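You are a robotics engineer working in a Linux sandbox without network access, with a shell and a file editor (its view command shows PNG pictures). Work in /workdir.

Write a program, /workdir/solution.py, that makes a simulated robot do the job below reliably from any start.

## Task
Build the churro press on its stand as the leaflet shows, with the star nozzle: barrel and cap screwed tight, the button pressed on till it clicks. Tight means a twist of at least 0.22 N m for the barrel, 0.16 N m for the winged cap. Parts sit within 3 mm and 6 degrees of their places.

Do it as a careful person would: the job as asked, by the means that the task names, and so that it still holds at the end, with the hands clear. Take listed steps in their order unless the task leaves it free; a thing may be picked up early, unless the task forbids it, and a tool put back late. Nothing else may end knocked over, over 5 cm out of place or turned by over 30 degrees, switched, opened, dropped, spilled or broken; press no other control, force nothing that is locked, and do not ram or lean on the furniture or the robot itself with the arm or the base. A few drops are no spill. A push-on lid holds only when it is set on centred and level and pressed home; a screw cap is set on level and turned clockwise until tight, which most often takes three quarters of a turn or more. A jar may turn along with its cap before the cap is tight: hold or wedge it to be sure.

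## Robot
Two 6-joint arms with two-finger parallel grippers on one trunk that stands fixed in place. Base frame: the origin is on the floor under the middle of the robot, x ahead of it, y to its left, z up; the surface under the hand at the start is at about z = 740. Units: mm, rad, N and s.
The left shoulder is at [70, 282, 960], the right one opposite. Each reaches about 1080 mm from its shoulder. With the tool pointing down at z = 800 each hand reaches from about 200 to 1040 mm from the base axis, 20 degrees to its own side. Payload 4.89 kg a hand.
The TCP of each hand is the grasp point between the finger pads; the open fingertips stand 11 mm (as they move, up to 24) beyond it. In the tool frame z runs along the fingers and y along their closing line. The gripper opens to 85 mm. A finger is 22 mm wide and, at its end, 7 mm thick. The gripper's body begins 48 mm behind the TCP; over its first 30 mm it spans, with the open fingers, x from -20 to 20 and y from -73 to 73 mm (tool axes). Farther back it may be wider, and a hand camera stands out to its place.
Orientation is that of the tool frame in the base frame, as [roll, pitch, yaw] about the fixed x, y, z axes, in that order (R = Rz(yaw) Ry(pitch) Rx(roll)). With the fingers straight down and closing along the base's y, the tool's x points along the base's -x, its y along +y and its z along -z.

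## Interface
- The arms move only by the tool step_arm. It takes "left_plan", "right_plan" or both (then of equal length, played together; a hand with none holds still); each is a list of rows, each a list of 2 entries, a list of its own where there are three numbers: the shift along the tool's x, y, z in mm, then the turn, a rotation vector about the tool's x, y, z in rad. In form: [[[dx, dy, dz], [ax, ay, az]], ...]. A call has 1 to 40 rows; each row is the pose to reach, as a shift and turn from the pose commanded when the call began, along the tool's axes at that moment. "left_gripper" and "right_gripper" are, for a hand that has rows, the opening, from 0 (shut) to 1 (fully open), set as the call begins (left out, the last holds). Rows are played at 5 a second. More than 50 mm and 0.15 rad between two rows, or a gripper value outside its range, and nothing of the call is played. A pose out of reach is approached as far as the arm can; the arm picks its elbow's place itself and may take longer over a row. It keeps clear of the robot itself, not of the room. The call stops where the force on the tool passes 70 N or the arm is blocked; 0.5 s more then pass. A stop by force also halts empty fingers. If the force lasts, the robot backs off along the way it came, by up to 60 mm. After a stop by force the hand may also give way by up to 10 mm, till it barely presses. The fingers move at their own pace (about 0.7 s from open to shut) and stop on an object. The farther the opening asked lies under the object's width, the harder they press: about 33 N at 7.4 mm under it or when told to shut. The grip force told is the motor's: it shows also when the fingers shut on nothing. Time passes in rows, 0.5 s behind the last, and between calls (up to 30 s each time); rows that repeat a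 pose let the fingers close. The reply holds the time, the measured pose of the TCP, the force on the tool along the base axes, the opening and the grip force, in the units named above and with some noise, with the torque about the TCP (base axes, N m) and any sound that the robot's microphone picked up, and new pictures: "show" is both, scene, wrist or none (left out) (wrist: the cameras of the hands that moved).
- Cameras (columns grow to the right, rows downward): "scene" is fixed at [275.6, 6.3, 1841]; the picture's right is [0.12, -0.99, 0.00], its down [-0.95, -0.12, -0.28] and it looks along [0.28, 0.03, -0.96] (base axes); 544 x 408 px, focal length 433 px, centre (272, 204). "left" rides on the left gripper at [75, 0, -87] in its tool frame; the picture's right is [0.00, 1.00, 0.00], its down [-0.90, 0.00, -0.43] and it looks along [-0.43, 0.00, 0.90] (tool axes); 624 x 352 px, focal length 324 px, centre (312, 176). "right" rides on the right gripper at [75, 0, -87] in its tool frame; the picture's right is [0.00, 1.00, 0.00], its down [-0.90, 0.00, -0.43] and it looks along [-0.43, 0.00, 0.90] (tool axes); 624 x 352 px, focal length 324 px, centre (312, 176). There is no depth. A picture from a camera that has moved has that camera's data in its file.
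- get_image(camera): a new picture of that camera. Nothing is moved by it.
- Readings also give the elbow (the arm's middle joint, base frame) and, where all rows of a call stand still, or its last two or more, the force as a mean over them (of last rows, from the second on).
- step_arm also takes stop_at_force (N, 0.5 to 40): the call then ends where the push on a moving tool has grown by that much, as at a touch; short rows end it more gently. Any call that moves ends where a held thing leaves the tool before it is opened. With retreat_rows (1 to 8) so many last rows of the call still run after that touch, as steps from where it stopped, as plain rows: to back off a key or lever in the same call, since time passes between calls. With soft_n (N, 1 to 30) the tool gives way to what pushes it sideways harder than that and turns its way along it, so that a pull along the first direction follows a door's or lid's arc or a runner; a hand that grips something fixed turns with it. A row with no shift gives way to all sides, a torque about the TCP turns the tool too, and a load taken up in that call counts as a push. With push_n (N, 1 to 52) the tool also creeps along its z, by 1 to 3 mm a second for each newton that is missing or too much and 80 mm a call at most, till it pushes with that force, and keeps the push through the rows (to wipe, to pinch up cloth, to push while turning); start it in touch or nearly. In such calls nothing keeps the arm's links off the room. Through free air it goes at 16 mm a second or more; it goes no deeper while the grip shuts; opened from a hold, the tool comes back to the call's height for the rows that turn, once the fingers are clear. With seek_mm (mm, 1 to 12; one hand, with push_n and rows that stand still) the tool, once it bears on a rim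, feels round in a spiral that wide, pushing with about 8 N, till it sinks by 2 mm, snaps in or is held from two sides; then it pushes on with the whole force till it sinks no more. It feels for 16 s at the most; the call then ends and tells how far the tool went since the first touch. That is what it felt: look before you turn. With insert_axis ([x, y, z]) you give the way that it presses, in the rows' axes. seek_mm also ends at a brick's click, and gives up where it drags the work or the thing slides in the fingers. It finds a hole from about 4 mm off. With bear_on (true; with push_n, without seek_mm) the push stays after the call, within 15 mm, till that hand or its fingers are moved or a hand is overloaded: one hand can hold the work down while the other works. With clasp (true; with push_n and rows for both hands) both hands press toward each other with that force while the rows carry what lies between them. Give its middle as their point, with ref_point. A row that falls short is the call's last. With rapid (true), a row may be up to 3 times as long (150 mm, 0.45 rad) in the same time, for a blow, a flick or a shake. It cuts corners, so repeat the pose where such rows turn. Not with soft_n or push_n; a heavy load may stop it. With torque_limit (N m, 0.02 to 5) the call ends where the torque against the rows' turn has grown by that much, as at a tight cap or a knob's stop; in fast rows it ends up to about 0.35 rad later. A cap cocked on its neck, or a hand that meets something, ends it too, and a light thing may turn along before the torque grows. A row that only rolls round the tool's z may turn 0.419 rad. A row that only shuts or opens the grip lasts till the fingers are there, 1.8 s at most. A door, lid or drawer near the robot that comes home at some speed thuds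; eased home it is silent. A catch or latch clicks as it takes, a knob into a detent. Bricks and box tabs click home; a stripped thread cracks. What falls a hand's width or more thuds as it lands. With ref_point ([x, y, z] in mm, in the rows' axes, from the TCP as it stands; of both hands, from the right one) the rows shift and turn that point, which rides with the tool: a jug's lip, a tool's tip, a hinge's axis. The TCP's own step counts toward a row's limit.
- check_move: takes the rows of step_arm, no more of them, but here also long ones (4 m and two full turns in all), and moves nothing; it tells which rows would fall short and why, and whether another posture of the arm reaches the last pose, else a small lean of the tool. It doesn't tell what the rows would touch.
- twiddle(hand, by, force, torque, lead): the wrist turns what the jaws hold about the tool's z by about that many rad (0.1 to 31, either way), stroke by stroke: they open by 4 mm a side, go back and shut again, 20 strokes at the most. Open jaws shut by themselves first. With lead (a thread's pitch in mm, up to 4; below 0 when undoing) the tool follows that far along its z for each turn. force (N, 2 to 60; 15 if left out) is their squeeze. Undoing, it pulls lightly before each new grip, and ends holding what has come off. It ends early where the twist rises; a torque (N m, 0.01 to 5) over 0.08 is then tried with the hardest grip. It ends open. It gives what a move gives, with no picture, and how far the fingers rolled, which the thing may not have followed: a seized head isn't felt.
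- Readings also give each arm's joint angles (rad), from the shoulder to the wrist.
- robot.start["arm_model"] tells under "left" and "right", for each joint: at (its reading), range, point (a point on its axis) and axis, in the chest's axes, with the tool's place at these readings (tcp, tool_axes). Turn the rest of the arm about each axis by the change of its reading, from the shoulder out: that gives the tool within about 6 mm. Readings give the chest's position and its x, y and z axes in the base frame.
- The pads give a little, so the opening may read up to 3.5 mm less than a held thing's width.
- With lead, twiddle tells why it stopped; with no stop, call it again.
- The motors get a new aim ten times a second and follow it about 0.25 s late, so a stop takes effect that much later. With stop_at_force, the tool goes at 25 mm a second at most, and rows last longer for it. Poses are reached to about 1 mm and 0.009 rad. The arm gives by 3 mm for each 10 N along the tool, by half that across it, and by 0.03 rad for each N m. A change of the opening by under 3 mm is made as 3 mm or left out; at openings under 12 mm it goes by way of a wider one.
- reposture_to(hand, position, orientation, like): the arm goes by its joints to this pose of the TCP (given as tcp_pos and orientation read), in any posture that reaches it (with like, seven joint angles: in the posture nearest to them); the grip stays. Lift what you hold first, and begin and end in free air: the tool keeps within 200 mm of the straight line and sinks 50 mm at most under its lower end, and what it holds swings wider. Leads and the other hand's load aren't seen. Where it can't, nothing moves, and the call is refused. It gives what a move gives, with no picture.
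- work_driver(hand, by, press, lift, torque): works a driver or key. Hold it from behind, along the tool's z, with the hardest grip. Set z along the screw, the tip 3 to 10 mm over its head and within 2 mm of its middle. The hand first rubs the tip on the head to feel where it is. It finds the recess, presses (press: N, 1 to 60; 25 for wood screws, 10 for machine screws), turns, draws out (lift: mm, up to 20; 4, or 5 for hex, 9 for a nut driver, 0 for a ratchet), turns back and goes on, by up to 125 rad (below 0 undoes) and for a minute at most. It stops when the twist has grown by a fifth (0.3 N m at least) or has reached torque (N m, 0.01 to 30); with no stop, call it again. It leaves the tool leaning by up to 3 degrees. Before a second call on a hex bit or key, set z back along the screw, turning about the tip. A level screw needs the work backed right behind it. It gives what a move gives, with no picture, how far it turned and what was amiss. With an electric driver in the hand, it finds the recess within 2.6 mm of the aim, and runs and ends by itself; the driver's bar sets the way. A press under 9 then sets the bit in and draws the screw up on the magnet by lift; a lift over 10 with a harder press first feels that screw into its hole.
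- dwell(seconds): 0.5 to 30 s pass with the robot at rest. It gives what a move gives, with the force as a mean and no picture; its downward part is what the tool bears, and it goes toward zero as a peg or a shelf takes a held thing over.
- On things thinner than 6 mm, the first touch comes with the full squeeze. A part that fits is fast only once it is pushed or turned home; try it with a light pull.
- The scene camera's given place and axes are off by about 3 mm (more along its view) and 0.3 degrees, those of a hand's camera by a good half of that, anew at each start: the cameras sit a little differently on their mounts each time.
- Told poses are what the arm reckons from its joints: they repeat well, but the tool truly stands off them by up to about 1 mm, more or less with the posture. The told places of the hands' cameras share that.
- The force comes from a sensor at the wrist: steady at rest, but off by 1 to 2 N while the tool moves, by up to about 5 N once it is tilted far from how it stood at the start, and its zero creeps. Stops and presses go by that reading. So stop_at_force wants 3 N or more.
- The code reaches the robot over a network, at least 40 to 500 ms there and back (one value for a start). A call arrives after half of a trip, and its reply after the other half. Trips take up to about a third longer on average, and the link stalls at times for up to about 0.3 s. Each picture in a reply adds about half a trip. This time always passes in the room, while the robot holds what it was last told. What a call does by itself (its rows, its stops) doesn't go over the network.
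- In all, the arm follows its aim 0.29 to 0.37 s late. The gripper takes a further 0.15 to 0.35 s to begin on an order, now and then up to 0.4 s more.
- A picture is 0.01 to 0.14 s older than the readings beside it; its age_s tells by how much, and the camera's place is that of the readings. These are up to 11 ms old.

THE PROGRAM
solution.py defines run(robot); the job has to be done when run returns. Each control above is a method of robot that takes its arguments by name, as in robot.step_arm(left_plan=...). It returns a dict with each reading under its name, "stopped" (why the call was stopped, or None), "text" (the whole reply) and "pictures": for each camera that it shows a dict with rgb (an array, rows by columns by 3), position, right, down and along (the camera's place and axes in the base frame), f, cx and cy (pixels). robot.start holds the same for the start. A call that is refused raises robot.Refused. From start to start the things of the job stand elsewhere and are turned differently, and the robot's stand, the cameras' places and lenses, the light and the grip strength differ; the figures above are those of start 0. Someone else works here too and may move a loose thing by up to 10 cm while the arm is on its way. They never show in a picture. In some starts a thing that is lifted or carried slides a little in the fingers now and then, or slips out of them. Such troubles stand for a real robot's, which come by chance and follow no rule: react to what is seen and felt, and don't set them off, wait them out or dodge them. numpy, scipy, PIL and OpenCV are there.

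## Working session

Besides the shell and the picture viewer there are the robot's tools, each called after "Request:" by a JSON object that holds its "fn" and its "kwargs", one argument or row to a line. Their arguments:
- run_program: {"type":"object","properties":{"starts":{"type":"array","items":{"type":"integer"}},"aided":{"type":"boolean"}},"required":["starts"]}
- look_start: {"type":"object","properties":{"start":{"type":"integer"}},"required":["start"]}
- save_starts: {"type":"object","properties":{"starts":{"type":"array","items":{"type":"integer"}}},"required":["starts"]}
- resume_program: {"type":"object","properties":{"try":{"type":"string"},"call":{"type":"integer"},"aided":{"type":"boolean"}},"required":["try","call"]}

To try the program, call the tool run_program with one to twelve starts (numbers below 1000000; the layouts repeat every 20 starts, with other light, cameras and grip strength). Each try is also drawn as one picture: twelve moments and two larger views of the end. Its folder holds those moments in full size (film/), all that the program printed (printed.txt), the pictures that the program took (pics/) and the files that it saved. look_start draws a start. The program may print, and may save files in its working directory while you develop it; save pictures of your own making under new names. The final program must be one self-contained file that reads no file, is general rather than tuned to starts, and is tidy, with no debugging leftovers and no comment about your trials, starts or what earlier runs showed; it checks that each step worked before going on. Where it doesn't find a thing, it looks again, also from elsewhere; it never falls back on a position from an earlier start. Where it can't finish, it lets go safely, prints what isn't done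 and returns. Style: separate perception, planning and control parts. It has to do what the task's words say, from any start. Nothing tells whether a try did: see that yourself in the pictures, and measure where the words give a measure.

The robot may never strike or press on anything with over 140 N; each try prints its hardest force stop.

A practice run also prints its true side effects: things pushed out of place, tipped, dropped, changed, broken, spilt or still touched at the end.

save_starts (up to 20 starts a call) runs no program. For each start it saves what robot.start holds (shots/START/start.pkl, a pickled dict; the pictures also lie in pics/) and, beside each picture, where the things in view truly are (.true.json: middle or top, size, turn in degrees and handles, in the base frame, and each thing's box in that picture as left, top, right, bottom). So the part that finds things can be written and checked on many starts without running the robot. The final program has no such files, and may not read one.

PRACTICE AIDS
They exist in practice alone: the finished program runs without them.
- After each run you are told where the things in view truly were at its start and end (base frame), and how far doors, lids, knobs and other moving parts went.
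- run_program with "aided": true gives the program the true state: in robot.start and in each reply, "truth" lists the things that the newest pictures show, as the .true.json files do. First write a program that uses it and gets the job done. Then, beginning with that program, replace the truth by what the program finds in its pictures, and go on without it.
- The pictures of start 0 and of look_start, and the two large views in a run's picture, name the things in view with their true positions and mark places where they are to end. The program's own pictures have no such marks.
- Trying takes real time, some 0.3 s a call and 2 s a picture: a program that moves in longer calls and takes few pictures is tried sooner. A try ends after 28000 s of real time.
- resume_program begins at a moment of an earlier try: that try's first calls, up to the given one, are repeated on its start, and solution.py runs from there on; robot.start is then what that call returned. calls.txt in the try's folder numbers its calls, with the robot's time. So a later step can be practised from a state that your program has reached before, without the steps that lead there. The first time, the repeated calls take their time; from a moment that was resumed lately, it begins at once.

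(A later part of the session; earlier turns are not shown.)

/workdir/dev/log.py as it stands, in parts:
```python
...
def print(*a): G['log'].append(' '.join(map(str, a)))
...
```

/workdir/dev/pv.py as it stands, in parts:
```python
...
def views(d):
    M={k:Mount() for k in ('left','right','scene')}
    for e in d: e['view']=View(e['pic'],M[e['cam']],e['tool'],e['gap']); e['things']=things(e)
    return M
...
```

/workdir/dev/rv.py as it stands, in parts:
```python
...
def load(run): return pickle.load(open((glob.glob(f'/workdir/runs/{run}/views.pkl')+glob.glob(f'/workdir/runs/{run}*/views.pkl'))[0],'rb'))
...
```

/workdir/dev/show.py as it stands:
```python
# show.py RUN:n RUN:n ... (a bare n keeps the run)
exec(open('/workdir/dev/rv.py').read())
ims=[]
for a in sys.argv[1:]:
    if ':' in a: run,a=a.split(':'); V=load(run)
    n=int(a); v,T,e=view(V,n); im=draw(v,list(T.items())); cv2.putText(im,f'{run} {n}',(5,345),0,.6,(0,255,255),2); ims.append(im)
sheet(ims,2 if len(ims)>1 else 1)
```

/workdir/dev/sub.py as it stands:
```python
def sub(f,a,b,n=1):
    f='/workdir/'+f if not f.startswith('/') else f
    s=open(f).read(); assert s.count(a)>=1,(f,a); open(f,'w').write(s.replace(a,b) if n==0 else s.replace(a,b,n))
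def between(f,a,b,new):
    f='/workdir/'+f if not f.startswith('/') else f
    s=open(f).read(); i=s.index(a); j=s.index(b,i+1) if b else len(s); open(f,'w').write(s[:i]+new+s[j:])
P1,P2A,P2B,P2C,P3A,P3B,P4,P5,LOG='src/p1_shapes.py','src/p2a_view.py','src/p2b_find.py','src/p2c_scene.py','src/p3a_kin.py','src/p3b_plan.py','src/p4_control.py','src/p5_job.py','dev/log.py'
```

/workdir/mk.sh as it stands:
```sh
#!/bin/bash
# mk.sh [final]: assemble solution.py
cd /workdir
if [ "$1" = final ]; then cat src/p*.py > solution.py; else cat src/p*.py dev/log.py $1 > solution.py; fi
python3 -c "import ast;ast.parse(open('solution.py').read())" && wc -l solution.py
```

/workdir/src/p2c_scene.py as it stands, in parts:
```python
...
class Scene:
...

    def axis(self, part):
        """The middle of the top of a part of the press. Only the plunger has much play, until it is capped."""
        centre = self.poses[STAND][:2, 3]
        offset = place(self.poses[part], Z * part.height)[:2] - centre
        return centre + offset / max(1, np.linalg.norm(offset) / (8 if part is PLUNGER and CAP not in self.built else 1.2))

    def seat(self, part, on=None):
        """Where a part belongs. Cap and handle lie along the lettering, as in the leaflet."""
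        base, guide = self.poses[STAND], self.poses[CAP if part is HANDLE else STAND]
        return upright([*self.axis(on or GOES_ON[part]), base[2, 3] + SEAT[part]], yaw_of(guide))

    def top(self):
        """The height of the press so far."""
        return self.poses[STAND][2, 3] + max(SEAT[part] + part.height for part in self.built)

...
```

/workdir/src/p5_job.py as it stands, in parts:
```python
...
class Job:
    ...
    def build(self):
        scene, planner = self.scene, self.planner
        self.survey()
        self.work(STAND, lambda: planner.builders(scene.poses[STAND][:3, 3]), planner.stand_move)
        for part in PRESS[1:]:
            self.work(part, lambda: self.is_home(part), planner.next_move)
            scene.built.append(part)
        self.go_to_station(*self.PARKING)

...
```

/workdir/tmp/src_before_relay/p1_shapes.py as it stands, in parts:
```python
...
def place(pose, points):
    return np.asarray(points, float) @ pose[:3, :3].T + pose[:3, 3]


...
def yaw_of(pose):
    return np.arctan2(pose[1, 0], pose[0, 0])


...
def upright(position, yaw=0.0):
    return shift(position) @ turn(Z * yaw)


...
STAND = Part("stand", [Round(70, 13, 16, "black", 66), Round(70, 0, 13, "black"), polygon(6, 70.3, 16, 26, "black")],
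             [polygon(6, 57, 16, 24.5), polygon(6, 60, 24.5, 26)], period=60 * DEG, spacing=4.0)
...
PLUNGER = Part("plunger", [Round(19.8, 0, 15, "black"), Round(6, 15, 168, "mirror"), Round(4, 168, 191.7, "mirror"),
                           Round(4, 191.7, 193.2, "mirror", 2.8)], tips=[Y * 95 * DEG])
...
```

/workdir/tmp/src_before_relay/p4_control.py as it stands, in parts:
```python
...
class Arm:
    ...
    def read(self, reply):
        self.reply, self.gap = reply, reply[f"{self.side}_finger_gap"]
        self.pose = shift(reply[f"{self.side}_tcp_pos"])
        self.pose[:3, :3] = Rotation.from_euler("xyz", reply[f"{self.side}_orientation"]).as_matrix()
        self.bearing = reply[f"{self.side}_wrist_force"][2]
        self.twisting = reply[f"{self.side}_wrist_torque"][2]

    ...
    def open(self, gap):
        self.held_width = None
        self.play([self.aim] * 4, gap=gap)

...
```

```bash
cd /workdir && grep -h "seated plunger" runs/03[23]*/log.txt | cut -c1-120; python3 dev/show.py 033_start42:41 42 033_start7:46 50; python3 - <<'EOF'
exec(open('/workdir/dev/rv.py').read())
V=load('033_start42')
for n in (42,46,48,50,54):
    e=V[n]; print(n,[ (t['centre'],t['tilt'],t.get('size')) for t in e['truth'] if t['name']=='plunger'], e['things']['plunger'][:3,2:].T*[[193],[1]])
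EOF
```

```text
[194 p44 t423]  seated plunger True 0.38 [-0.7 -0.4 -0.1] err[-0.8 -0.3 -1.2] tilt0/0
[269 p62 t638]  seated plunger True 0.33 [ 0.1 -0.   0.8] err[ 1.1 -0.  -1.2] tilt0/0
[191 p43 t416]  seated plunger True 0.36 [1.9 1.1 0.1] err[ 0.7  0.7 -1.6] tilt0/0
[199 p42 t458]  seated plunger True 0.32 [ 0.9 -0.7 -0.1] err[ 0.9  0.2 -1.9] tilt0/0
[196 p42 t443]  seated plunger True 0.31 [ 2.6 -0.5  0. ] err[ 0.2 -1.5 -2.2] tilt1/0
[234 p53 t540]  seated plunger True 0.31 [ 1.3 -0.1  0.2] err[ 0.9 -0.9 -2. ] tilt1/0
[216 p50 t483]  seated plunger True 0.26 [ 1.1 -0.5  0.2] err[ 0.5 -0.4 -2.5] tilt0/0
[196 p42 t480]  seated plunger True 0.39 [-0.5 -1.   0.2] err[-0.  -1.4 -1.4] tilt0/0
[194 p42 t506]  seated plunger True 0.35 [-2.   0.4 -0.2] err[-1.   0.6 -0.5] tilt1/0
[197 p44 t436]  seated plunger True 0.30 [ 2.5 -1.3  0.1] err[ 0.5 -0.7 -1.1] tilt1/0
[190 p42 t440]  seated plunger True 0.32 [-0.4 -1.5  0.2] err[-0.8 -0.9 -2.3] tilt1/0
[210 p42 t503]  seated plunger True 0.35 [ 1.  -0.7  0.1] err[ 0.2 -0.9 -1.3] tilt1/0
[191 p42 t422]  seated plunger True 0.43 [ 0.5 -0.7  0.4] err[-0.  -0.9 -0.6] tilt0/0
[192 p42 t480]  seated plunger True 0.41 [-1.1 -2.   0.4] err[-1.  -1.9 -0.9] tilt1/0
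[226 p46 t501]  seated plunger True 0.32 [-1.  -0.3  0.3] err[-1.2  0.1 -1.5] tilt0/0
42 [([491.0, 170.0, 872.0], 0, [40.0, 40.0, 194.0])] [[  0.16  -0.21 193.  ]
 [490.83 169.77 774.91]]
46 [([491.0, 170.0, 872.0], 0, [40.0, 40.0, 194.0])] [[  1.49   2.91 192.97]
 [489.22 166.66 774.51]]
48 [([491.0, 169.0, 872.0], 0, [40.0, 40.0, 194.0])] [[  1.43   2.96 192.97]
 [490.7  168.31 775.07]]
50 [([491.0, 169.0, 872.0], 0, [40.0, 40.0, 194.0])] [[  1.43   2.99 192.97]
 [490.03 168.52 774.9 ]]
54 [([491.0, 169.0, 872.0], 0, [40.0, 40.0, 194.0])] [[  1.43   2.99 192.97]
 [490.03 168.52 774.9 ]]
```

View /workdir/tmp/a.png

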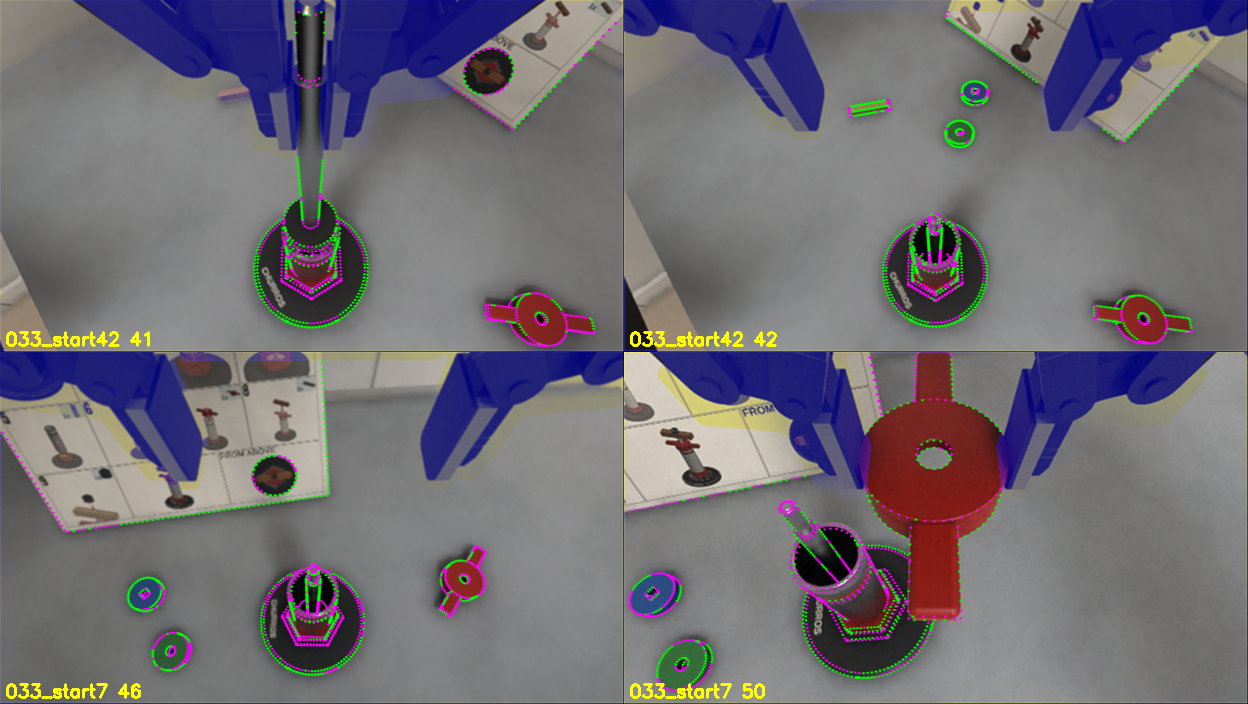

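```bash
cd /workdir && cat > tmp/e.py <<'EOF'
exec(open('/workdir/dev/sub.py').read())
between(P2C,'    def axis(self','    def seat(','''    def axis(self, part):
        """Where a part of the press stands, within the play that it has."""
        centre = self.poses[STAND][:2, 3]
        offset = self.poses[part][:2, 3] - centre
        return centre + offset / max(1, np.linalg.norm(offset) / (1.8 if part is PLUNGER else 1.2))

''')
sub(P2C,'''    def top(self):''','''    def build_in(self, part):
        """Count a part as built, and so as standing level on its seat."""
        pose = self.poses[part]
        self.poses[part] = upright([*place(pose, part.middle)[:2], self.seat(part)[2, 3]], yaw_of(pose))
        self.built.append(part)

    def top(self):''')
sub(P5,'scene.built.append(part)','scene.build_in(part)')
EOF
python3 tmp/e.py; ./mk.sh
```

```text
1899 solution.py
```

Request:
{"fn": "run_program", "kwargs": {
  "starts": [42,43,44,45,46,47,48,49,50,51,52,53],
  "aided": true
}}

```text
start 42: the program ran to its end; ended at 752 s after 317 calls; force stops 0; side effects: none; picture: runs/034_start42/film.png
truly, at the start (base frame, mm): churro press stand middle [491.0, 169.0, 753.0], turned -101.0 degrees; nozzle ring middle [727.0, 77.0, 754.0], turned 65.0 degrees; star nozzle middle [662.0, 215.0, 745.0], turned -18.0 degrees; white seal middle [588.0, 453.0, 754.0], turned -119.0 degrees; plunger middle [752.0, -66.0, 837.0], turned 3.0 degrees; wooden handle middle [584.0, -237.0, 748.0], turned -32.0 degrees; barrel middle [450.0, -74.0, 764.0], turned 121.0 degrees; winged cap middle [647.0, -50.0, 749.0], turned -49.0 degrees; black button middle [475.0, -222.0, 748.0], turned 176.0 degrees; round nozzle middle [670.0, 310.0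, 745.0], turned -90.0 degrees; square nozzle middle [750.0, 355.0, 745.0], turned -90.0 degrees; leaflet middle [950.0, 331.0, 873.0], turned -88.0 degrees; seal rest middle [588.0, 453.0, 746.0], turned -119.0 degrees
truly, at the end (base frame, mm): churro press stand middle [491.0, 169.0, 753.0], turned -101.0 degrees; nozzle ring middle [491.0, 169.0, 770.0], turned 77.0 degrees; star nozzle middle [491.0, 170.0, 765.0], turned -30.0 degrees; white seal middle [490.0, 171.0, 772.0], turned -166.0 degrees; wooden handle middle [491.0, 170.0, 951.0], turned 68.0 degrees; barrel middle [491.0, 169.0, 840.0], turned 80.0 degrees; winged cap middle [491.0, 169.0, 902.0], turned 69.0 degrees; black button middle [491.0, 170.0, 967.0], turned -155.0 degrees; seal rest middle [589.0, 453.0, 746.0], turned -119.0 degrees
[317 p60 t752] END built 9 cpu 33

start 43: the program ran to its end; ended at 700 s after 315 calls; force stops 0; side effects: none; picture: runs/034_start43/film.png
truly, at the start (base frame, mm): churro press stand middle [700.0, 70.0, 753.0], turned -90.0 degrees; nozzle ring middle [804.0, 205.0, 754.0], turned -152.0 degrees; star nozzle middle [506.0, 114.0, 745.0], turned -64.0 degrees; white seal middle [518.0, 349.0, 754.0], turned -130.0 degrees; plunger middle [637.0, -200.0, 837.0], turned 65.0 degrees; wooden handle middle [854.0, -17.0, 748.0], turned 86.0 degrees; barrel middle [556.0, -45.0, 764.0], turned 67.0 degrees; winged cap middle [674.0, -91.0, 749.0], turned 87.0 degrees; black button middle [592.0, -340.0, 748.0], turned 134.0 degrees; round nozzle middle [720.0, 260.0, 745.0], turned -90.0 degrees; square nozzle middle [800.0, 305.0, 745.0], turned -90.0 degrees; seal rest middle [518.0, 349.0, 746.0], turned -130.0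 degrees; leaflet middle [990.0, 436.0, 873.0], turned -95.0 degrees
truly, at the end (base frame, mm): churro press stand middle [700.0, 70.0, 753.0], turned -90.0 degrees; nozzle ring middle [700.0, 70.0, 770.0], turned -152.0 degrees; star nozzle middle [700.0, 69.0, 765.0], turned -64.0 degrees; white seal middle [700.0, 69.0, 772.0], turned -171.0 degrees; wooden handle middle [701.0, 70.0, 951.0], turned 89.0 degrees; barrel middle [700.0, 70.0, 840.0], turned 30.0 degrees; winged cap middle [700.0, 70.0, 902.0], turned 83.0 degrees; black button middle [700.0, 70.0, 967.0], turned 174.0 degrees; seal rest middle [520.0, 349.0, 746.0], turned -129.0 degrees
[315 p60 t700] END built 9 cpu 32

start 44: the program ran to its end; ended at 827 s after 364 calls; force stops 0; side effects: none; picture: runs/034_start44/film.png
truly, at the start (base frame, mm): churro press stand middle [834.0, 42.0, 753.0], turned -22.0 degrees; nozzle ring middle [543.0, 258.0, 754.0], turned -80.0 degrees; star nozzle middle [650.0, 232.0, 745.0], turned -80.0 degrees; white seal middle [680.0, 423.0, 754.0], turned -122.0 degrees; plunger middle [648.0, 129.0, 837.0], turned -106.0 degrees; wooden handle middle [726.0, -193.0, 748.0], turned -103.0 degrees; barrel middle [569.0, -195.0, 764.0], turned 105.0 degrees; winged cap middle [547.0, 25.0, 749.0], turned -21.0 degrees; black button middle [490.0, 164.0, 748.0], turned 112.0 degrees; round nozzle middle [670.0, 310.0, 745.0], turned -90.0 degrees; seal rest middle [680.0, 423.0, 746.0], turned -122.0 degrees; square nozzle middle [750.0, 355.0, 745.0], turned -90.0 degrees; leaflet middle [930.0, 418.0, 873.0], turned -82.0 degrees
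truly, at the end (base frame, mm): churro press stand middle [815.0, 63.0, 753.0], turned -22.0 degrees; nozzle ring middle [815.0, 63.0, 770.0], turned -84.0 degrees; wooden handle middle [816.0, 63.0, 951.0], turned -31.0 degrees; barrel middle [815.0, 63.0, 840.0], turned 69.0 degrees; winged cap middle [815.0, 63.0, 902.0], turned -31.0 degrees; black button middle [816.0, 63.0, 967.0], turned 125.0 degrees
button: it slipped out of the fingers
[364 p69 t827] END built 9 cpu 38

start 45: the program ran to its end; ended at 1194 s after 586 calls; force stops 0; side effects: none; picture: runs/034_start45/film.png
truly, at the start (base frame, mm): churro press stand middle [650.0, 19.0, 753.0], turned -89.0 degrees; nozzle ring middle [581.0, 162.0, 754.0], turned 77.0 degrees; star nozzle middle [416.0, 122.0, 745.0], turned 123.0 degrees; white seal middle [617.0, 265.0, 754.0], turned -76.0 degrees; plunger middle [601.0, -144.0, 837.0], turned 142.0 degrees; wooden handle middle [436.0, -187.0, 748.0], turned -7.0 degrees; barrel middle [497.0, -79.0, 764.0], turned 124.0 degrees; winged cap middle [807.0, -73.0, 749.0], turned 47.0 degrees; black button middle [544.0, -250.0, 748.0], turned 47.0 degrees; seal rest middle [617.0, 265.0, 746.0], turned -76.0 degrees; round nozzle middle [720.0, 210.0, 745.0], turned -90.0 degrees; square nozzle middle [800.0, 255.0, 745.0], turned -90.0 degrees; leaflet middle [1010.0, 257.0, 873.0], turned -93.0 degrees
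truly, at the end (base frame, mm): churro press stand middle [650.0, 19.0, 753.0], turned -89.0 degrees; nozzle ring middle [650.0, 19.0, 770.0], turned 91.0 degrees; plunger middle [651.0, 19.0, 872.0], turned 160.0 degrees; wooden handle middle [651.0, 18.0, 951.0], turned 86.0 degrees; barrel middle [650.0, 19.0, 840.0], turned -89.0 degrees; winged cap middle [650.0, 19.0, 902.0], turned 85.0 degrees; black button middle [651.0, 19.0, 967.0], turned 79.0 degrees
barrel: it slipped out of the fingers
Stopped, because the button couldn't be put in place. Not done: button
[586 p108 t1194] END built 8 cpu 59

start 46: the program ran to its end; ended at 761 s after 347 calls; force stops 0; side effects: none; picture: runs/034_start46/film.png
truly, at the start (base frame, mm): churro press stand middle [725.0, 102.0, 753.0], turned -99.0 degrees; nozzle ring middle [590.0, 258.0, 754.0], turned -143.0 degrees; star nozzle middle [523.0, 379.0, 745.0], turned -95.0 degrees; white seal middle [627.0, 392.0, 754.0], turned -122.0 degrees; plunger middle [641.0, -25.0, 837.0], turned 132.0 degrees; wooden handle middle [878.0, -70.0, 748.0], turned 2.0 degrees; barrel middle [758.0, -267.0, 764.0], turned -22.0 degrees; winged cap middle [897.0, 48.0, 749.0], turned 9.0 degrees; black button middle [577.0, -6.0, 748.0], turned 115.0 degrees; round nozzle middle [720.0, 310.0, 745.0], turned -90.0 degrees; seal rest middle [627.0, 392.0, 746.0], turned -122.0 degrees; square nozzle middle [800.0, 355.0, 745.0], turned -90.0 degrees; leaflet middle [989.0, 431.0, 873.0], turned -92.0 degrees
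truly, at the end (base frame, mm): churro press stand middle [725.0, 102.0, 753.0], turned -99.0 degrees; nozzle ring middle [725.0, 102.0, 770.0], turned -161.0 degrees; plunger middle [726.0, 102.0, 872.0], turned 149.0 degrees; wooden handle middle [725.0, 102.0, 951.0], turned 80.0 degrees; barrel middle [725.0, 102.0, 840.0], turned -6.0 degrees; winged cap middle [725.0, 102.0, 902.0], turned 80.0 degrees; black button middle [726.0, 102.0, 967.0], turned 101.0 degrees
button: it slipped out of the fingers
[347 p69 t761] END built 9 cpu 43

start 47: the program ran to its end; ended at 753 s after 346 calls; force stops 0; side effects: none; picture: runs/034_start47/film.png
truly, at the start (base frame, mm): churro press stand middle [698.0, 120.0, 753.0], turned 176.0 degrees; nozzle ring middle [368.0, 263.0, 754.0], turned 96.0 degrees; star nozzle middle [575.0, 238.0, 745.0], turned -73.0 degrees; white seal middle [546.0, 368.0, 754.0], turned -121.0 degrees; plunger middle [567.0, -26.0, 837.0], turned 73.0 degrees; wooden handle middle [516.0, 84.0, 748.0], turned -49.0 degrees; barrel middle [416.0, -242.0, 764.0], turned -153.0 degrees; winged cap middle [736.0, -99.0, 749.0], turned 139.0 degrees; black button middle [484.0, -71.0, 748.0], turned 101.0 degrees; round nozzle middle [670.0, 310.0, 745.0], turned -90.0 degrees; seal rest middle [546.0, 368.0, 746.0], turned -121.0 degrees; square nozzle middle [750.0, 355.0, 745.0], turned -90.0 degrees; leaflet middle [973.0, 296.0, 873.0], turned -85.0 degrees
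truly, at the end (base frame, mm): churro press stand middle [698.0, 120.0, 753.0], turned 176.0 degrees; nozzle ring middle [698.0, 120.0, 770.0], turned 54.0 degrees; plunger middle [698.0, 121.0, 872.0], turned 94.0 degrees; wooden handle middle [698.0, 120.0, 951.0], turned -13.0 degrees; barrel middle [698.0, 120.0, 840.0], turned 142.0 degrees; winged cap middle [698.0, 120.0, 902.0], turned 168.0 degrees; black button middle [698.0, 121.0, 967.0], turned 111.0 degrees; seal rest middle [545.0, 368.0, 746.0], turned -121.0 degrees
[346 p64 t753] END built 9 cpu 35

start 48: the program ran to its end; ended at 731 s after 327 calls; force stops 0; side effects: none; picture: runs/034_start48/film.png
truly, at the start (base frame, mm): churro press stand middle [613.0, 5.0, 753.0], turned 149.0 degrees; nozzle ring middle [790.0, 39.0, 754.0], turned 171.0 degrees; star nozzle middle [610.0, 161.0, 745.0], turned -142.0 degrees; white seal middle [697.0, 321.0, 754.0], turned -112.0 degrees; plunger middle [777.0, -346.0, 837.0], turned -132.0 degrees; wooden handle middle [424.0, -90.0, 748.0], turned -43.0 degrees; barrel middle [533.0, -342.0, 764.0], turned 179.0 degrees; winged cap middle [746.0, -230.0, 749.0], turned 65.0 degrees; black button middle [660.0, -361.0, 748.0], turned 179.0 degrees; round nozzle middle [720.0, 160.0, 745.0], turned -90.0 degrees; seal rest middle [697.0, 321.0, 746.0], turned -112.0 degrees; square nozzle middle [800.0, 205.0, 745.0], turned -90.0 degrees
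truly, at the end (base frame, mm): churro press stand middle [613.0, 5.0, 753.0], turned 149.0 degrees; nozzle ring middle [613.0, 5.0, 770.0], turned 148.0 degrees; star nozzle middle [613.0, 6.0, 765.0], turned -155.0 degrees; white seal middle [613.0, 6.0, 772.0], turned -152.0 degrees; wooden handle middle [612.0, 5.0, 951.0], turned -40.0 degrees; barrel middle [613.0, 5.0, 840.0], turned -163.0 degrees; winged cap middle [613.0, 5.0, 902.0], turned -40.0 degrees; black button middle [613.0, 5.0, 967.0], turned -150.0 degrees
[327 p61 t731] END built 9 cpu 30

start 49: the program ran to its end; ended at 889 s after 376 calls; force stops 0; side effects: none; picture: runs/034_start49/film.png
truly, at the start (base frame, mm): churro press stand middle [849.0, -36.0, 753.0], turned -106.0 degrees; nozzle ring middle [570.0, 215.0, 754.0], turned -7.0 degrees; star nozzle middle [528.0, 409.0, 745.0], turned 84.0 degrees; white seal middle [625.0, 358.0, 754.0], turned -60.0 degrees; plunger middle [732.0, -251.0, 837.0], turned 50.0 degrees; wooden handle middle [442.0, -70.0, 748.0], turned 38.0 degrees; barrel middle [759.0, 118.0, 764.0], turned -155.0 degrees; winged cap middle [576.0, -380.0, 749.0], turned 71.0 degrees; black button middle [690.0, -53.0, 748.0], turned 99.0 degrees; round nozzle middle [720.0, 210.0, 745.0], turned -90.0 degrees; seal rest middle [625.0, 358.0, 746.0], turned -60.0 degrees; square nozzle middle [800.0, 255.0, 745.0], turned -90.0 degrees
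truly, at the end (base frame, mm): churro press stand middle [810.0, -55.0, 753.0], turned -106.0 degrees; nozzle ring middle [810.0, -55.0, 770.0], turned -48.0 degrees; plunger middle [811.0, -55.0, 872.0], turned 63.0 degrees; wooden handle middle [811.0, -55.0, 951.0], turned 68.0 degrees; barrel middle [810.0, -55.0, 840.0], turned -164.0 degrees; winged cap middle [810.0, -55.0, 902.0], turned 68.0 degrees; black button middle [811.0, -55.0, 967.0], turned 102.0 degrees
[376 p74 t889] END built 9 cpu 43

start 50: the program ran to its end; ended at 679 s after 318 calls; force stops 0; side effects: none; picture: runs/034_start50/film.png
truly, at the start (base frame, mm): churro press stand middle [563.0, 26.0, 753.0], turned -19.0 degrees; nozzle ring middle [709.0, 118.0, 754.0], turned 28.0 degrees; star nozzle middle [762.0, -18.0, 745.0], turned 140.0 degrees; white seal middle [542.0, 189.0, 754.0], turned -58.0 degrees; plunger middle [843.0, -201.0, 837.0], turned -28.0 degrees; wooden handle middle [468.0, -125.0, 748.0], turned -31.0 degrees; barrel middle [671.0, -333.0, 764.0], turned -126.0 degrees; winged cap middle [673.0, -143.0, 749.0], turned 100.0 degrees; black button middle [504.0, -292.0, 748.0], turned -57.0 degrees; round nozzle middle [670.0, 210.0, 745.0], turned -90.0 degrees; square nozzle middle [750.0, 255.0, 745.0], turned -90.0 degrees; seal rest middle [542.0, 189.0, 746.0], turned -58.0 degrees; leaflet middle [938.0, 354.0, 873.0], turned -99.0 degrees
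truly, at the end (base frame, mm): churro press stand middle [563.0, 26.0, 753.0], turned -20.0 degrees; nozzle ring middle [563.0, 26.0, 770.0], turned 39.0 degrees; star nozzle middle [564.0, 27.0, 765.0], turned 145.0 degrees; white seal middle [563.0, 28.0, 772.0], turned -83.0 degrees; plunger middle [563.0, 26.0, 872.0], turned -2.0 degrees; wooden handle middle [564.0, 27.0, 951.0], turned -21.0 degrees; barrel middle [563.0, 26.0, 840.0], turned -77.0 degrees; winged cap middle [563.0, 26.0, 902.0], turned 159.0 degrees; black button middle [563.0, 27.0, 967.0], turned -25.0 degrees
[318 p61 t678] END built 9 cpu 31

start 51: the program ran to its end; ended at 817 s after 346 calls; force stops 0; side effects: none; picture: runs/034_start51/film.png
truly, at the start (base frame, mm): churro press stand middle [897.0, 11.0, 753.0], turned 4.0 degrees; nozzle ring middle [776.0, 462.0, 754.0], turned -134.0 degrees; star nozzle middle [664.0, 126.0, 745.0], turned -119.0 degrees; white seal middle [600.0, 300.0, 754.0], turned -116.0 degrees; plunger middle [756.0, 110.0, 837.0], turned -101.0 degrees; wooden handle middle [569.0, -283.0, 748.0], turned -90.0 degrees; barrel middle [561.0, 58.0, 764.0], turned 98.0 degrees; winged cap middle [696.0, -115.0, 749.0], turned 19.0 degrees; black button middle [835.0, -166.0, 748.0], turned 7.0 degrees; seal rest middle [600.0, 300.0, 746.0], turned -116.0 degrees; round nozzle middle [720.0, 260.0, 745.0], turned -90.0 degrees; square nozzle middle [800.0, 305.0, 745.0], turned -90.0 degrees
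truly, at the end (base frame, mm): churro press stand middle [717.0, 12.0, 753.0], turned 4.0 degrees; nozzle ring middle [717.0, 12.0, 770.0], turned -177.0 degrees; plunger middle [718.0, 12.0, 872.0], turned -118.0 degrees; wooden handle middle [718.0, 12.0, 951.0], turned -7.0 degrees; barrel middle [717.0, 12.0, 840.0], turned -123.0 degrees; winged cap middle [717.0, 12.0, 902.0], turned -7.0 degrees; black button middle [718.0, 12.0, 967.0], turned 22.0 degrees
[346 p64 t817] END built 9 cpu 38

start 52: the program ran to its end; ended at 698 s after 313 calls; force stops 0; side effects: none; picture: runs/034_start52/film.png
truly, at the start (base frame, mm): churro press stand middle [691.0, 11.0, 753.0], turned -90.0 degrees; nozzle ring middle [540.0, 174.0, 754.0], turned -83.0 degrees; star nozzle middle [463.0, 259.0, 745.0], turned 58.0 degrees; white seal middle [629.0, 316.0, 754.0], turned -62.0 degrees; plunger middle [704.0, -167.0, 837.0], turned 171.0 degrees; wooden handle middle [571.0, -114.0, 748.0], turned -73.0 degrees; barrel middle [895.0, 5.0, 764.0], turned -89.0 degrees; winged cap middle [926.0, -167.0, 749.0], turned -82.0 degrees; black button middle [534.0, -226.0, 748.0], turned -85.0 degrees; seal rest middle [629.0, 316.0, 746.0], turned -62.0 degrees; round nozzle middle [670.0, 210.0, 745.0], turned -90.0 degrees; square nozzle middle [750.0, 255.0, 745.0], turned -90.0 degrees
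truly, at the end (base frame, mm): churro press stand middle [691.0, 11.0, 753.0], turned -90.0 degrees; nozzle ring middle [691.0, 11.0, 770.0], turned -91.0 degrees; star nozzle middle [691.0, 11.0, 765.0], turned 26.0 degrees; white seal middle [689.0, 11.0, 772.0], turned -95.0 degrees; plunger middle [690.0, 11.0, 872.0], turned -171.0 degrees; wooden handle middle [690.0, 11.0, 951.0], turned -94.0 degrees; barrel middle [691.0, 11.0, 840.0], turned -56.0 degrees; winged cap middle [691.0, 11.0, 902.0], turned -94.0 degrees; black button middle [690.0, 11.0, 967.0], turned -73.0 degrees
[313 p60 t698] END built 9 cpu 36

start 53: the program ran to its end; ended at 863 s after 386 calls; force stops 0; side effects: none; picture: runs/034_start53/film.png
truly, at the start (base frame, mm): churro press stand middle [789.0, 124.0, 753.0], turned 7.0 degrees; nozzle ring middle [778.0, 420.0, 754.0], turned -147.0 degrees; star nozzle middle [513.0, 193.0, 745.0], turned 130.0 degrees; white seal middle [574.0, 294.0, 754.0], turned -75.0 degrees; plunger middle [583.0, -73.0, 837.0], turned 143.0 degrees; wooden handle middle [814.0, -315.0, 748.0], turned 142.0 degrees; barrel middle [956.0, 28.0, 764.0], turned 178.0 degrees; winged cap middle [773.0, -57.0, 749.0], turned 159.0 degrees; black button middle [909.0, -150.0, 748.0], turned -94.0 degrees; seal rest middle [574.0, 294.0, 746.0], turned -75.0 degrees; round nozzle middle [770.0, 260.0, 745.0], turned -90.0 degrees; square nozzle middle [850.0, 305.0, 745.0], turned -90.0 degrees; leaflet middle [1032.0, 346.0, 873.0], turned -86.0 degrees
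truly, at the end (base frame, mm): churro press stand middle [789.0, 124.0, 753.0], turned 7.0 degrees; nozzle ring middle [789.0, 124.0, 770.0], turned -175.0 degrees; plunger middle [789.0, 123.0, 872.0], turned 168.0 degrees; wooden handle middle [790.0, 124.0, 951.0], turned -175.0 degrees; barrel middle [789.0, 124.0, 840.0], turned -170.0 degrees; winged cap middle [789.0, 124.0, 902.0], turned -174.0 degrees; black button middle [789.0, 123.0, 967.0], turned -77.0 degrees; seal rest middle [574.0, 294.0, 746.0], turned -75.0 degrees
[386 p74 t863] END built 9 cpu 42
```

```bash
cd /workdir && python3 dev/st.py 034 | cut -c1-600; cat > dev/t14.py <<'EOF'
import sys,glob,re,pickle,numpy as np
for d in sorted(glob.glob(f'/workdir/runs/{sys.argv[1]}*')):
    L=open(d+'/log.txt').read()
    if '== wooden' not in L: continue
    s=L[L.index('== winged'):L.index('== wooden')]
    sc=[(float(a),float(b),float(m),float(h)) for a,b,m,h in re.findall(r'screw (\S+)/(\S+) M (\S+) h(\S+)',s)]
    V=pickle.load(open(d+'/views.pkl','rb')); ns=[int(n) for n in re.findall(r'\[\d+ p(\d+) ',s)]
    def tr(n,name): return [t['yaw'] for t in V[n]['truth'] if t['name']==name][0]
    n1=ns[-1]; n0=n1-1
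    st=tr(n1,'churro press stand'); w=lambda a:(a+90)%180-90
    print(d[-11:],'turned %.2f'%sum(x[0] for x in sc),'first',sc[0],'lastM',sc[-1][2],'n',len(sc),'start %.0f end %.0f'%(w(tr(n0,'winged cap')-st),w(tr(n1,'winged cap')-st)),'barrel',tr(n1,'barrel')-tr(n0,'barrel'),'ring',tr(n1,'nozzle ring')-tr(n0,'nozzle ring'), re.findall(r'touch True h(\S+)',s)[-1])
EOF
python3 dev/t14.py 03[34]
```

```text
034_start42 stock missing [] rest 8.5s [('seal rest', 'err[ 9.7 -6.8 -0. ] tilt0/0')] standyaw -101 -101.0 | plunger@p40:slid(0.6,-0.1,0.;0.,0.2,-0.) | t752 END built 9 cpu 33 
034_start43 barrel@p33:slid(0.1,-0.,-0.;0.,0.3,-0.) | t700 END built 9 cpu 32 
034_start44 stock missing [] rest 7.9s [('seal rest', 'err[-11.6   7.4   0. ] tilt0/0')] standyaw -22 -22.0 | ring@p13:OTHER MOVED stand [815.0, 63.0, 770.0] [815.0, 63.0, 753.0] | barrel@p33:slid(-1.2,0.,-2.5;0.,0.6,-0.2) | plunger@p45:slid(0.9,0.1,2.;-0.,1.3,0.1) | button@p61:! stopped in row 9 (left hand): the held thing left the tool   | "button: it slipped out of the fingers" | t827 END built 9 cpu 38 
034_start45 barrel@p29:! stopped in row 9 (right hand): the held thing left the tool   | "barrel: it slipped out of the fingers" | barrel@p34:slid(0.3,0.3,-0.2;0.,0.2,0.3) | plunger@p44:slid(0.4,-0.,2.5;0.,0.7,-0.) | button@p60:notfound | button@p65:seek | "Stopped, because the button couldn't be put in place. Not done: button" | t1194 END built 8 cpu 59 
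034_start46 stock missing [] rest 8.9s [('seal rest', 'err[-9.4  4.6  0. ] tilt0/0')] standyaw -99 -99.0 | ring@p12:slid(0.5,0.,5.1;-0.,0.4,-0.2) | button@p62:! stopped in row 8 (right hand): the held thing left the tool   | "button: it slipped out of the fingers" | t761 END built 9 cpu 43 
034_start47 barrel@p34:slid(-1.2,-0.1,1.8;0.,-0.5,0.1) | plunger@p44:slid(0.1,-0.4,2.6;0.2,0.7,-0.) | t753 END built 9 cpu 35 
034_start48 stock missing ['seal'] NOREST 7.5s [] standyaw 149 149.0 | ring@p14:seek | plunger@p41:slid(0.6,0.,-0.;-0.,0.3,-0.) | t731 END built 9 cpu 30 
034_start49 ring@p13:OTHER MOVED stand [811.0, -55.0, 770.0] [810.0, -55.0, 753.0] | seal@p34:notfound | barrel@p43:slid(-0.9,-0.1,1.7;-0.,0.5,-0.1) | t889 END built 9 cpu 43 
034_start50 stock missing ['seal'] NOREST 7.4s [] standyaw -19 -19.0 | barrel@p30:slid(-1.6,-0.,1.6;-0.,-0.5,-0.) | t678 END built 9 cpu 31 
034_start51 ring@p13:OTHER MOVED stand [718.0, 12.0, 769.0] [717.0, 12.0, 753.0] | ring@p17:seek | nozzle@p20:OTHER MOVED barrel [561.0, 58.0, 764.0] [495.0, 122.0, 764.0] | seal@p27:slid(-1.3,-0.2,1.;-0.1,0.4,0.) | t817 END built 9 cpu 38 
034_start52 ring@p10:OTHER MOVED star nozzle [463.0, 259.0, 745.0] [433.0, 352.0, 745.0] | barrel@p33:slid(0.2,0.2,-0.;-0.,0.3,-0.) | t698 END built 9 cpu 36 
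034_start53 barrel@p32:slid(0.5,-0.3,0.3;-0.,0.3,0.2) | t863 END built 9 cpu 42 
033_start13 turned 12.46 first (3.05, 3.05, 0.04, 5.0) lastM 0.3 n 17 start -10 end -4 barrel -2.0 ring 0.0 6.2
033_start18 turned 12.50 first (2.09, 2.09, 0.04, 5.4) lastM 0.31 n 17 start -3 end -1 barrel -2.0 ring 0.0 6.3
033_start40 turned 12.47 first (3.93, 3.93, 0.06, 4.7) lastM 0.33 n 15 start -4 end 1 barrel -2.0 ring 0.0 6.3
033_start41 turned 12.57 first (1.66, 1.66, 0.04, 4.8) lastM 0.31 n 20 start -4 end 2 barrel -3.0 ring 0.0 5.7
033_start42 turned 12.63 first (3.4, 3.4, 0.06, 4.5) lastM 0.51 n 26 start -5 end -9 barrel -5.0 ring 0.0 6.2
/033_start7 turned 12.50 first (2.18, 2.18, 0.03, 5.3) lastM 0.3 n 19 start -3 end 0 barrel -2.0 ring 0.0 6.4
034_start42 turned 12.64 first (3.41, 3.4, 0.06, 4.5) lastM 0.35 n 27 start -6 end -10 barrel -4.0 ring 0.0 6.2
034_start43 turned 12.60 first (3.93, 3.93, 0.04, 4.8) lastM 0.32 n 24 start -4 end -7 barrel -4.0 ring 0.0 6.4
034_start44 turned 12.64 first (2.71, 2.71, 0.03, 4.5) lastM 0.55 n 32 start -4 end -9 barrel -4.0 ring 0.0 5.9
034_start45 turned 12.64 first (3.92, 3.93, 0.04, 5.4) lastM 0.53 n 28 start -4 end -8 barrel -4.0 ring 0.0 7.3
034_start46 turned 12.50 first (3.75, 3.75, 0.03, 4.4) lastM 0.29 n 13 start -5 end -1 barrel -2.0 ring 0.0 6.3
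034_start47 turned 12.62 first (2.18, 2.18, 0.05, 4.9) lastM 0.49 n 27 start -4 end -8 barrel -4.0 ring 0.0 6.0
034_start48 turned 12.65 first (1.84, 1.83, 0.06, 5.2) lastM 0.48 n 28 start -4 end -9 barrel -4.0 ring 0.0 5.8
034_start49 turned 12.61 first (3.84, 3.84, 0.03, 4.8) lastM 0.32 n 20 start -5 end -6 barrel -4.0 ring 0.0 6.7
034_start50 turned 12.53 first (2.01, 2.01, 0.05, 5.1) lastM 0.33 n 20 start -2 end -1 barrel -3.0 ring 0.0 6.2
034_start51 turned 12.61 first (2.44, 2.44, 0.04, 5.5) lastM 0.35 n 24 start -8 end -11 barrel -3.0 ring -1.0 6.6
034_start52 turned 12.56 first (4.01, 4.01, 0.07, 4.2) lastM 0.33 n 22 start -3 end -4 barrel -3.0 ring 0.0 6.1
034_start53 turned 12.52 first (3.14, 3.14, 0.04, 5.3) lastM 0.31 n 18 start -4 end -1 barrel -2.0 ring 0.0 6.8
```

```bash
cd /workdir && sed -n '/== button/,$p' runs/034_start45/log.txt | head -40 | cut -c1-200
```

```text
[310 p58 t663] == button
[310 p58 t663]  plan ('right', True, 'lean0/0', 'tilt0>0', array([650.3,  18.7, 964.8])) 0.1s
[312 p59 t668]  find button True 0.52 err[ 0.1  0.3 -0. ] tilt0/0 0.1s
[312 p59 t668]  plan ('right', True, 'lean0/0', 'tilt0>0', array([650.3,  18.7, 964.8])) 0.1s
[314 p60 t674]  find button False 0.00  0.0s
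[316 p61 t680]  find button True 0.53 err[ 0.6 -0.4 -0.1] tilt0/0 0.1s
[316 p61 t680]  plan ('right', True, 'lean0/0', 'tilt0>0', array([650.3,  18.7, 964.8])) 0.1s
[318 p62 t686]  find button True 0.54 err[-0.3 -0.  -0.1] tilt0/0 0.1s
[322 p62 t694]  shut 24.0 27.4
[324 p63 t696]  hand 0.53 d [-0.1  0.  -0. ] [ 0. -0.  0.] err[-0.5 -0.6 -0.6] tilt0/0
[327 p64 t705]  hand 0.54 d [ 0. -0.  0.] [ 0. -0.  0.] err[ 0.8 -0.2 -0.2] tilt0/0
[327 p64 t705]  base True 0.43 err[ 0.5 -0.7 -1.6] tilt0/0 | e ring 0.35 [-0.3 -0.3] | barrel 0.26 [-0.2 -0.1] | lunger 0.29 [0.9 0.2] | ed cap 0.40 [-0.4  0.1] | handle 0.46 [0.4 0.2]
[329 p65 t708]  hand 0.48 d [ 0.1  0.  -0. ] [ 0. -0.  0.] err[-0.4 -0.4  0. ] tilt0/0
[331 p65 t711]  touch True h10.4 [-0.3  0.1 -0.8]
[332 p65 t729]   !  : snap irst touch: [-0.1, -1.9, -1.0]
[333 p65 t730]  push (8,) {'seek': 3} 2.6 h1.7
[334 p65 t731]  touch True h1.8 [-0.8  0.4  0.3]
[336 p65 t734]  push (20.0,) {} 4.2 h1.2
[338 p65 t738]  push (32.0,) {} 7.4 h-3.7
[343 p66 t746]  seated button True 0.52 [-0.4 -0.5  1.1] err[-0.   0.  -0.6] tilt1/0
[343 p66 t746]  plan ('left', True, 'lean1/0', 'tilt1>0', array([651.4,  18.6, 964.9])) 0.1s
[348 p67 t759]  find button True 0.55 err[ 0.1 -0.3 -0.6] tilt1/0 0.1s
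[348 p67 t759]  plan ('left', True, 'lean1/0', 'tilt1>0', array([651.4,  18.6, 964.9])) 0.1s
[350 p68 t763]  find button True 0.49 err[-0.4  0.1 -0.5] tilt1/0 0.3s
[354 p68 t772]  shut 24.0 28.1
[356 p68 t775]  push (20.0,) {} 5.9 h1.0
[358 p68 t779]  push (32.0,) {} 8.5 h-3.5
[363 p69 t786]  seated button True 0.50 [-1.  -0.3  2. ] err[-0.6  0.2  0.3] tilt0/0
[363 p69 t786]  plan ('left', True, 'lean0/0', 'tilt0>0', array([651.4,  18.6, 964.9])) 0.1s
[365 p70 t790]  find button True 0.54 err[ 1.6 -1.3 -1.7] tilt0/0 0.1s
[365 p70 t790]  plan ('left', True, 'lean0/0', 'tilt0>0', array([651.4,  18.6, 964.9])) 0.1s
[367 p71 t793]  find button True 0.41 err[ 0.2 -0.2 -1.4] tilt0/0 0.2s
[371 p71 t802]  shut 24.0 27.6
[373 p71 t805]  push (20.0,) {} 4.2 h-0.3
[375 p71 t809]  push (32.0,) {} 8.4 h-3.0
[380 p72 t817]  seated button True 0.55 [-0.7 -0.4  1.5] err[-0.3 -0.8 -0.1] tilt0/0
[380 p72 t817]  plan ('left', True, 'lean0/0', 'tilt0>0', array([651.4,  18.6, 964.9])) 0.1s
[382 p73 t820]  find button True 0.51 err[ 1.4 -2.  -1.7] tilt0/0 0.2s
[382 p73 t820]  plan ('left', True, 'lean0/0', 'tilt0>0', array([651.4,  18.6, 964.9])) 0.1s
[384 p74 t824]  find button True 0.41 err[ 0.1 -1.3 -1.4] tilt0/0 0.2s
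```

```bash
cd /workdir && for r in 034_start44 034_start51 034_start46; do sed -n '/== winged/,/== wooden/p' runs/$r/log.txt | grep "screw\|shut" | sed -E 's/^\[[^]]*\] +//; s/screw //; s/ \[.*\]//; s/ M /:/; s/ h.* STOP/ S/; s/ h.*//' | tr '\n' '|'; echo;  sed -n '/== barrel/,/== plunger/p' runs/$r/log.txt | grep "screw" | sed -E 's/^\[[^]]*\] +//; s/screw //; s/ \[.*\]//; s/ M /:/; s/ h.* STOP/ S/; s/ h.*//' | tr '\n' '|'; echo; echo; done
```

```text
shut 54.7 33.7|2.71/2.71:0.03|shut 54.7 33.2|3.14/3.14:0.04|shut 54.7 34.2|3.14/3.14:0.04|shut 54.7 33.4|3.11/3.11:0.06|shut 54.7 33.9|0.15/0.60:-0.04 S|0.00/0.01:0.15|0.02/0.01:0.17|0.01/0.01:0.17|0.02/0.01:0.18|0.01/0.01:0.19|0.02/0.01:0.2|0.01/0.01:0.2|0.02/0.01:0.21|0.01/0.01:0.21|0.02/0.01:0.23|0.02/0.01:0.23|0.01/0.01:0.23|0.01/0.01:0.24|0.02/0.01:0.26|0.01/0.01:0.25|0.02/0.01:0.24|0.01/0.01:0.26|0.02/0.01:0.27|0.02/0.01:0.29|0.01/0.01:0.29|0.02/0.01:0.26|0.01/0.01:0.29|0.01/0.01:0.27|0.02/0.01:0.29|0.02/0.01:0.27|0.01/0.01:0.29|0.01/0.01:0.55|
2.79/2.79:0.02|5.76/5.76:0.02|5.76/5.76:0.02|1.09/1.09:0.03|0.42/0.60:0.0 S|0.00/0.01:0.18|0.02/0.01:0.24|0.02/0.01:0.3|0.01/0.01:0.34|0.01/0.01:0.41|

shut 54.9 24.9|2.44/2.44:0.04|shut 54.9 25.4|3.14/3.14:0.03|shut 54.9 25.2|3.14/3.14:0.03|shut 54.9 25.8|3.14/3.14:0.07|shut 54.9 25.4|0.23/0.24:0.08|0.26/0.60:0.03 S|0.00/0.01:0.25|0.01/0.01:0.24|0.02/0.01:0.24|0.01/0.01:0.23|0.01/0.01:0.24|0.02/0.01:0.29|0.01/0.01:0.25|0.02/0.01:0.27|0.01/0.01:0.28|0.02/0.01:0.29|0.02/0.01:0.3|0.01/0.01:0.27|0.02/0.01:0.3|0.01/0.01:0.29|0.02/0.01:0.29|0.01/0.01:0.28|0.02/0.01:0.32|0.02/0.01:0.35|
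2.79/2.79:0.06|5.76/5.76:0.05|5.75/5.76:0.05|1.09/1.09:0.06|0.49/0.60:0.01 S|0.00/0.01:0.19|0.02/0.01:0.23|0.02/0.01:0.23|0.01/0.01:0.27|0.02/0.01:0.31|0.01/0.01:0.33|0.02/0.01:0.39|

shut 54.8 28.2|shut 54.8 27.7|3.75/3.75:0.03|shut 54.8 27.9|3.14/3.14:0.01|shut 54.8 27.5|3.14/3.14:0.04|shut 54.8 27.8|2.07/2.07:0.06|0.29/0.60:-0.04 S|0.01/0.01:0.23|0.01/0.01:0.22|0.01/0.01:0.24|0.02/0.01:0.21|0.01/0.01:0.24|0.02/0.01:0.26|0.01/0.01:0.25|0.02/0.01:0.29|
2.97/2.97:0.03|5.75/5.76:0.03|5.75/5.76:0.01|0.92/0.93:0.03|0.43/0.60:-0.01 S|0.01/0.01:0.21|0.01/0.01:0.23|0.01/0.01:0.3|0.02/0.01:0.27|0.01/0.01:0.38|
```

```bash
cd /workdir && for d in runs/03[34]*; do echo -n "${d:5} $(grep -m1 'shut 5' $d/log.txt | awk '{print $NF}')  "; done; echo; grep -n "screw\|shut" runs/034_start44/log.txt | grep -B1 -A1 STOP | cut -c1-110; grep -n "seated barrel\|seated wing" -B3 runs/034_start44/log.txt | cut -c1-100; sed -n 168,172p runs/034_start44/calls.txt | cut -c1-200
```

```text
033_start13 34.9  033_start18 35.8  033_start40 24.3  033_start41 43.4  033_start42 24.6  033_start7 25.8  034_start42 24.2  034_start43 34.8  034_start44 33.8  034_start45 27.3  034_start46 27.5  034_start47 25.8  034_start48 23.1  034_start49 40.4  034_start50 42.5  034_start51 25.6  034_start52 25.8  034_start53 21.9  
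71:[175 p39 t418]  screw 1.09/1.09 M 0.03 h0.5 [-1.   0.9  3.7] 
72:[177 p39 t426]  screw 0.42/0.60 M 0.0 h0.3 [0.2 0.1 1.3] STOP
73:[178 p39 t427]  screw 0.00/0.01 M 0.18 h0.3 [0.3 0.1 0.7] 
--
110:[266 p51 t636]  shut 54.7 33.9
111:[267 p51 t641]  screw 0.15/0.60 M -0.04 h-0.1 [0.6 0.3 1.7] STOP
112:[268 p51 t642]  screw 0.00/0.01 M 0.15 h-0.1 [0.  0.3 1.3] 
75-[180 p39 t430]  screw 0.02/0.01 M 0.3 h0.3 [0.  0.4 0.2] 
76-[181 p39 t431]  screw 0.01/0.01 M 0.34 h0.3 [0.2 0.3 0.2] 
77-[182 p39 t432]  screw 0.01/0.01 M 0.41 h0.3 [0.2 0.  0.3] 
78:[187 p40 t440]  seated barrel True 0.47 [-0.7 -0.1 -0.6] err[-0.3  0.8 -1.9] tilt0/0
--
136-[292 p51 t669]  screw 0.02/0.01 M 0.27 h-0.2 [ 0.2 -0.1  1. ] 
137-[293 p51 t670]  screw 0.01/0.01 M 0.29 h-0.2 [0.5 0.1 0.8] 
138-[294 p51 t671]  screw 0.01/0.01 M 0.55 h-0.2 [ 0.  -0.4  0.8] 
139:[299 p52 t679]  seated winged cap True 0.54 [-0.   0.5  0.2] err[-0.2  0.8 -0.9] tilt1/0
168 399.6 s step_arm
169 400.7 s step_arm
170 405.6 s step_arm
171 410.5 s step_arm
172 411.8 s step_arm
```

```bash
cd /workdir && cat > solution.py <<'EOF'
import numpy as np
def run(robot):
    s=robot.start; side='left' if s['left_finger_gap']<70 else 'right'
    def tq(o): return o[side+'_wrist_torque'][2]
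    def yaws():
        o=robot.step_arm(**{side+'_plan':[[[0,0,0],[0,0,0]]]},show='wrist')
        return {t['name'][-6:]:t['yaw'] for t in o['truth'] if t['name'] in('barrel','winged cap')}, round(np.degrees(o[side+'_orientation'][2]),1)
    print('hold',[tq(robot.dwell(seconds=2)) for _ in range(5)],yaws())
    for sign,n in ((-1,24),(1,40)):
        for k in range(n//8):
            T=[tq(robot.step_arm(**{side+'_plan':[[[0,0,0],[0,0,sign*0.015]]]*2})) for _ in range(8)]
            print(sign,*T,yaws())
EOF
echo
```

```text
(no output)
```

Request:
{"fn": "resume_program", "kwargs": {
  "try": "034_start44",
  "call": 182,
  "aided": true
}}

```text
start 44: the program ran to its end; ended at 539 s after 78 calls; force stops 0; side effects: churro barrel is still touched; picture: runs/035_start44/film.png
truly, at the start (base frame, mm): churro press stand middle [834.0, 42.0, 753.0], turned -22.0 degrees; nozzle ring middle [543.0, 258.0, 754.0], turned -80.0 degrees; star nozzle middle [650.0, 232.0, 745.0], turned -80.0 degrees; white seal middle [680.0, 423.0, 754.0], turned -122.0 degrees; plunger middle [648.0, 129.0, 837.0], turned -106.0 degrees; wooden handle middle [726.0, -193.0, 748.0], turned -103.0 degrees; barrel middle [569.0, -195.0, 764.0], turned 105.0 degrees; winged cap middle [547.0, 25.0, 749.0], turned -21.0 degrees; black button middle [490.0, 164.0, 748.0], turned 112.0 degrees; round nozzle middle [670.0, 310.0, 745.0], turned -90.0 degrees; seal rest middle [680.0, 423.0, 746.0], turned -122.0 degrees; square nozzle middle [750.0, 355.0, 745.0], turned -90.0 degrees; leaflet middle [930.0, 418.0, 873.0], turned -82.0 degrees
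truly, at the end (base frame, mm): churro press stand middle [815.0, 63.0, 753.0], turned -23.0 degrees; nozzle ring middle [815.0, 63.0, 770.0], turned -85.0 degrees; plunger middle [648.0, 129.0, 837.0], turned -106.0 degrees; wooden handle middle [726.0, -193.0, 748.0], turned -103.0 degrees; barrel middle [815.0, 63.0, 840.0], turned 65.0 degrees; winged cap middle [547.0, 25.0, 749.0], turned -21.0 degrees; black button middle [490.0, 164.0, 748.0], turned 112.0 degrees; round nozzle middle [670.0, 310.0, 745.0], turned -90.0 degrees; square nozzle middle [750.0, 355.0, 745.0], turned -90.0 degrees; leaflet middle [930.0, 418.0, 873.0], turned -82.0 degrees; seal rest middle [680.0, 423.0, 746.0], turned -122.0 degrees
hold [0.16, 0.12, 0.11, 0.1, 0.12] ({'barrel': 73.0, 'ed cap': -21.0}, np.float64(-122.9))
-1 -0.02 -0.03 -0.03 -0.02 -0.13 -0.19 -0.19 -0.19 ({'barrel': 77.0, 'ed cap': -21.0}, np.float64(-116.5))
-1 -0.16 -0.13 -0.22 -0.17 -0.16 -0.11 -0.1 -0.09 ({'barrel': 83.0, 'ed cap': -21.0}, np.float64(-109.4))
-1 -0.09 -0.07 -0.05 -0.05 -0.05 -0.05 -0.04 -0.04 ({'barrel': 90.0, 'ed cap': -21.0}, np.float64(-102.5))
1 0.02 0.02 0.03 0.03 0.04 0.05 0.06 0.05 ({'barrel': 83.0, 'ed cap': -21.0}, np.float64(-109.4))
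1 0.06 0.07 0.07 0.1 0.09 0.12 0.13 0.16 ({'barrel': 76.0, 'ed cap': -21.0}, np.float64(-115.9))
1 0.19 0.25 0.31 0.34 0.38 0.41 0.52 0.55 ({'barrel': 70.0, 'ed cap': -21.0}, np.float64(-122.4))
1 0.54 0.67 0.58 0.7 0.65 0.69 0.66 0.67 ({'barrel': 66.0, 'ed cap': -21.0}, np.float64(-129.0))
1 0.65 0.67 0.57 0.6 0.56 0.55 0.51 0.5 ({'barrel': 65.0, 'ed cap': -21.0}, np.float64(-135.8))
```

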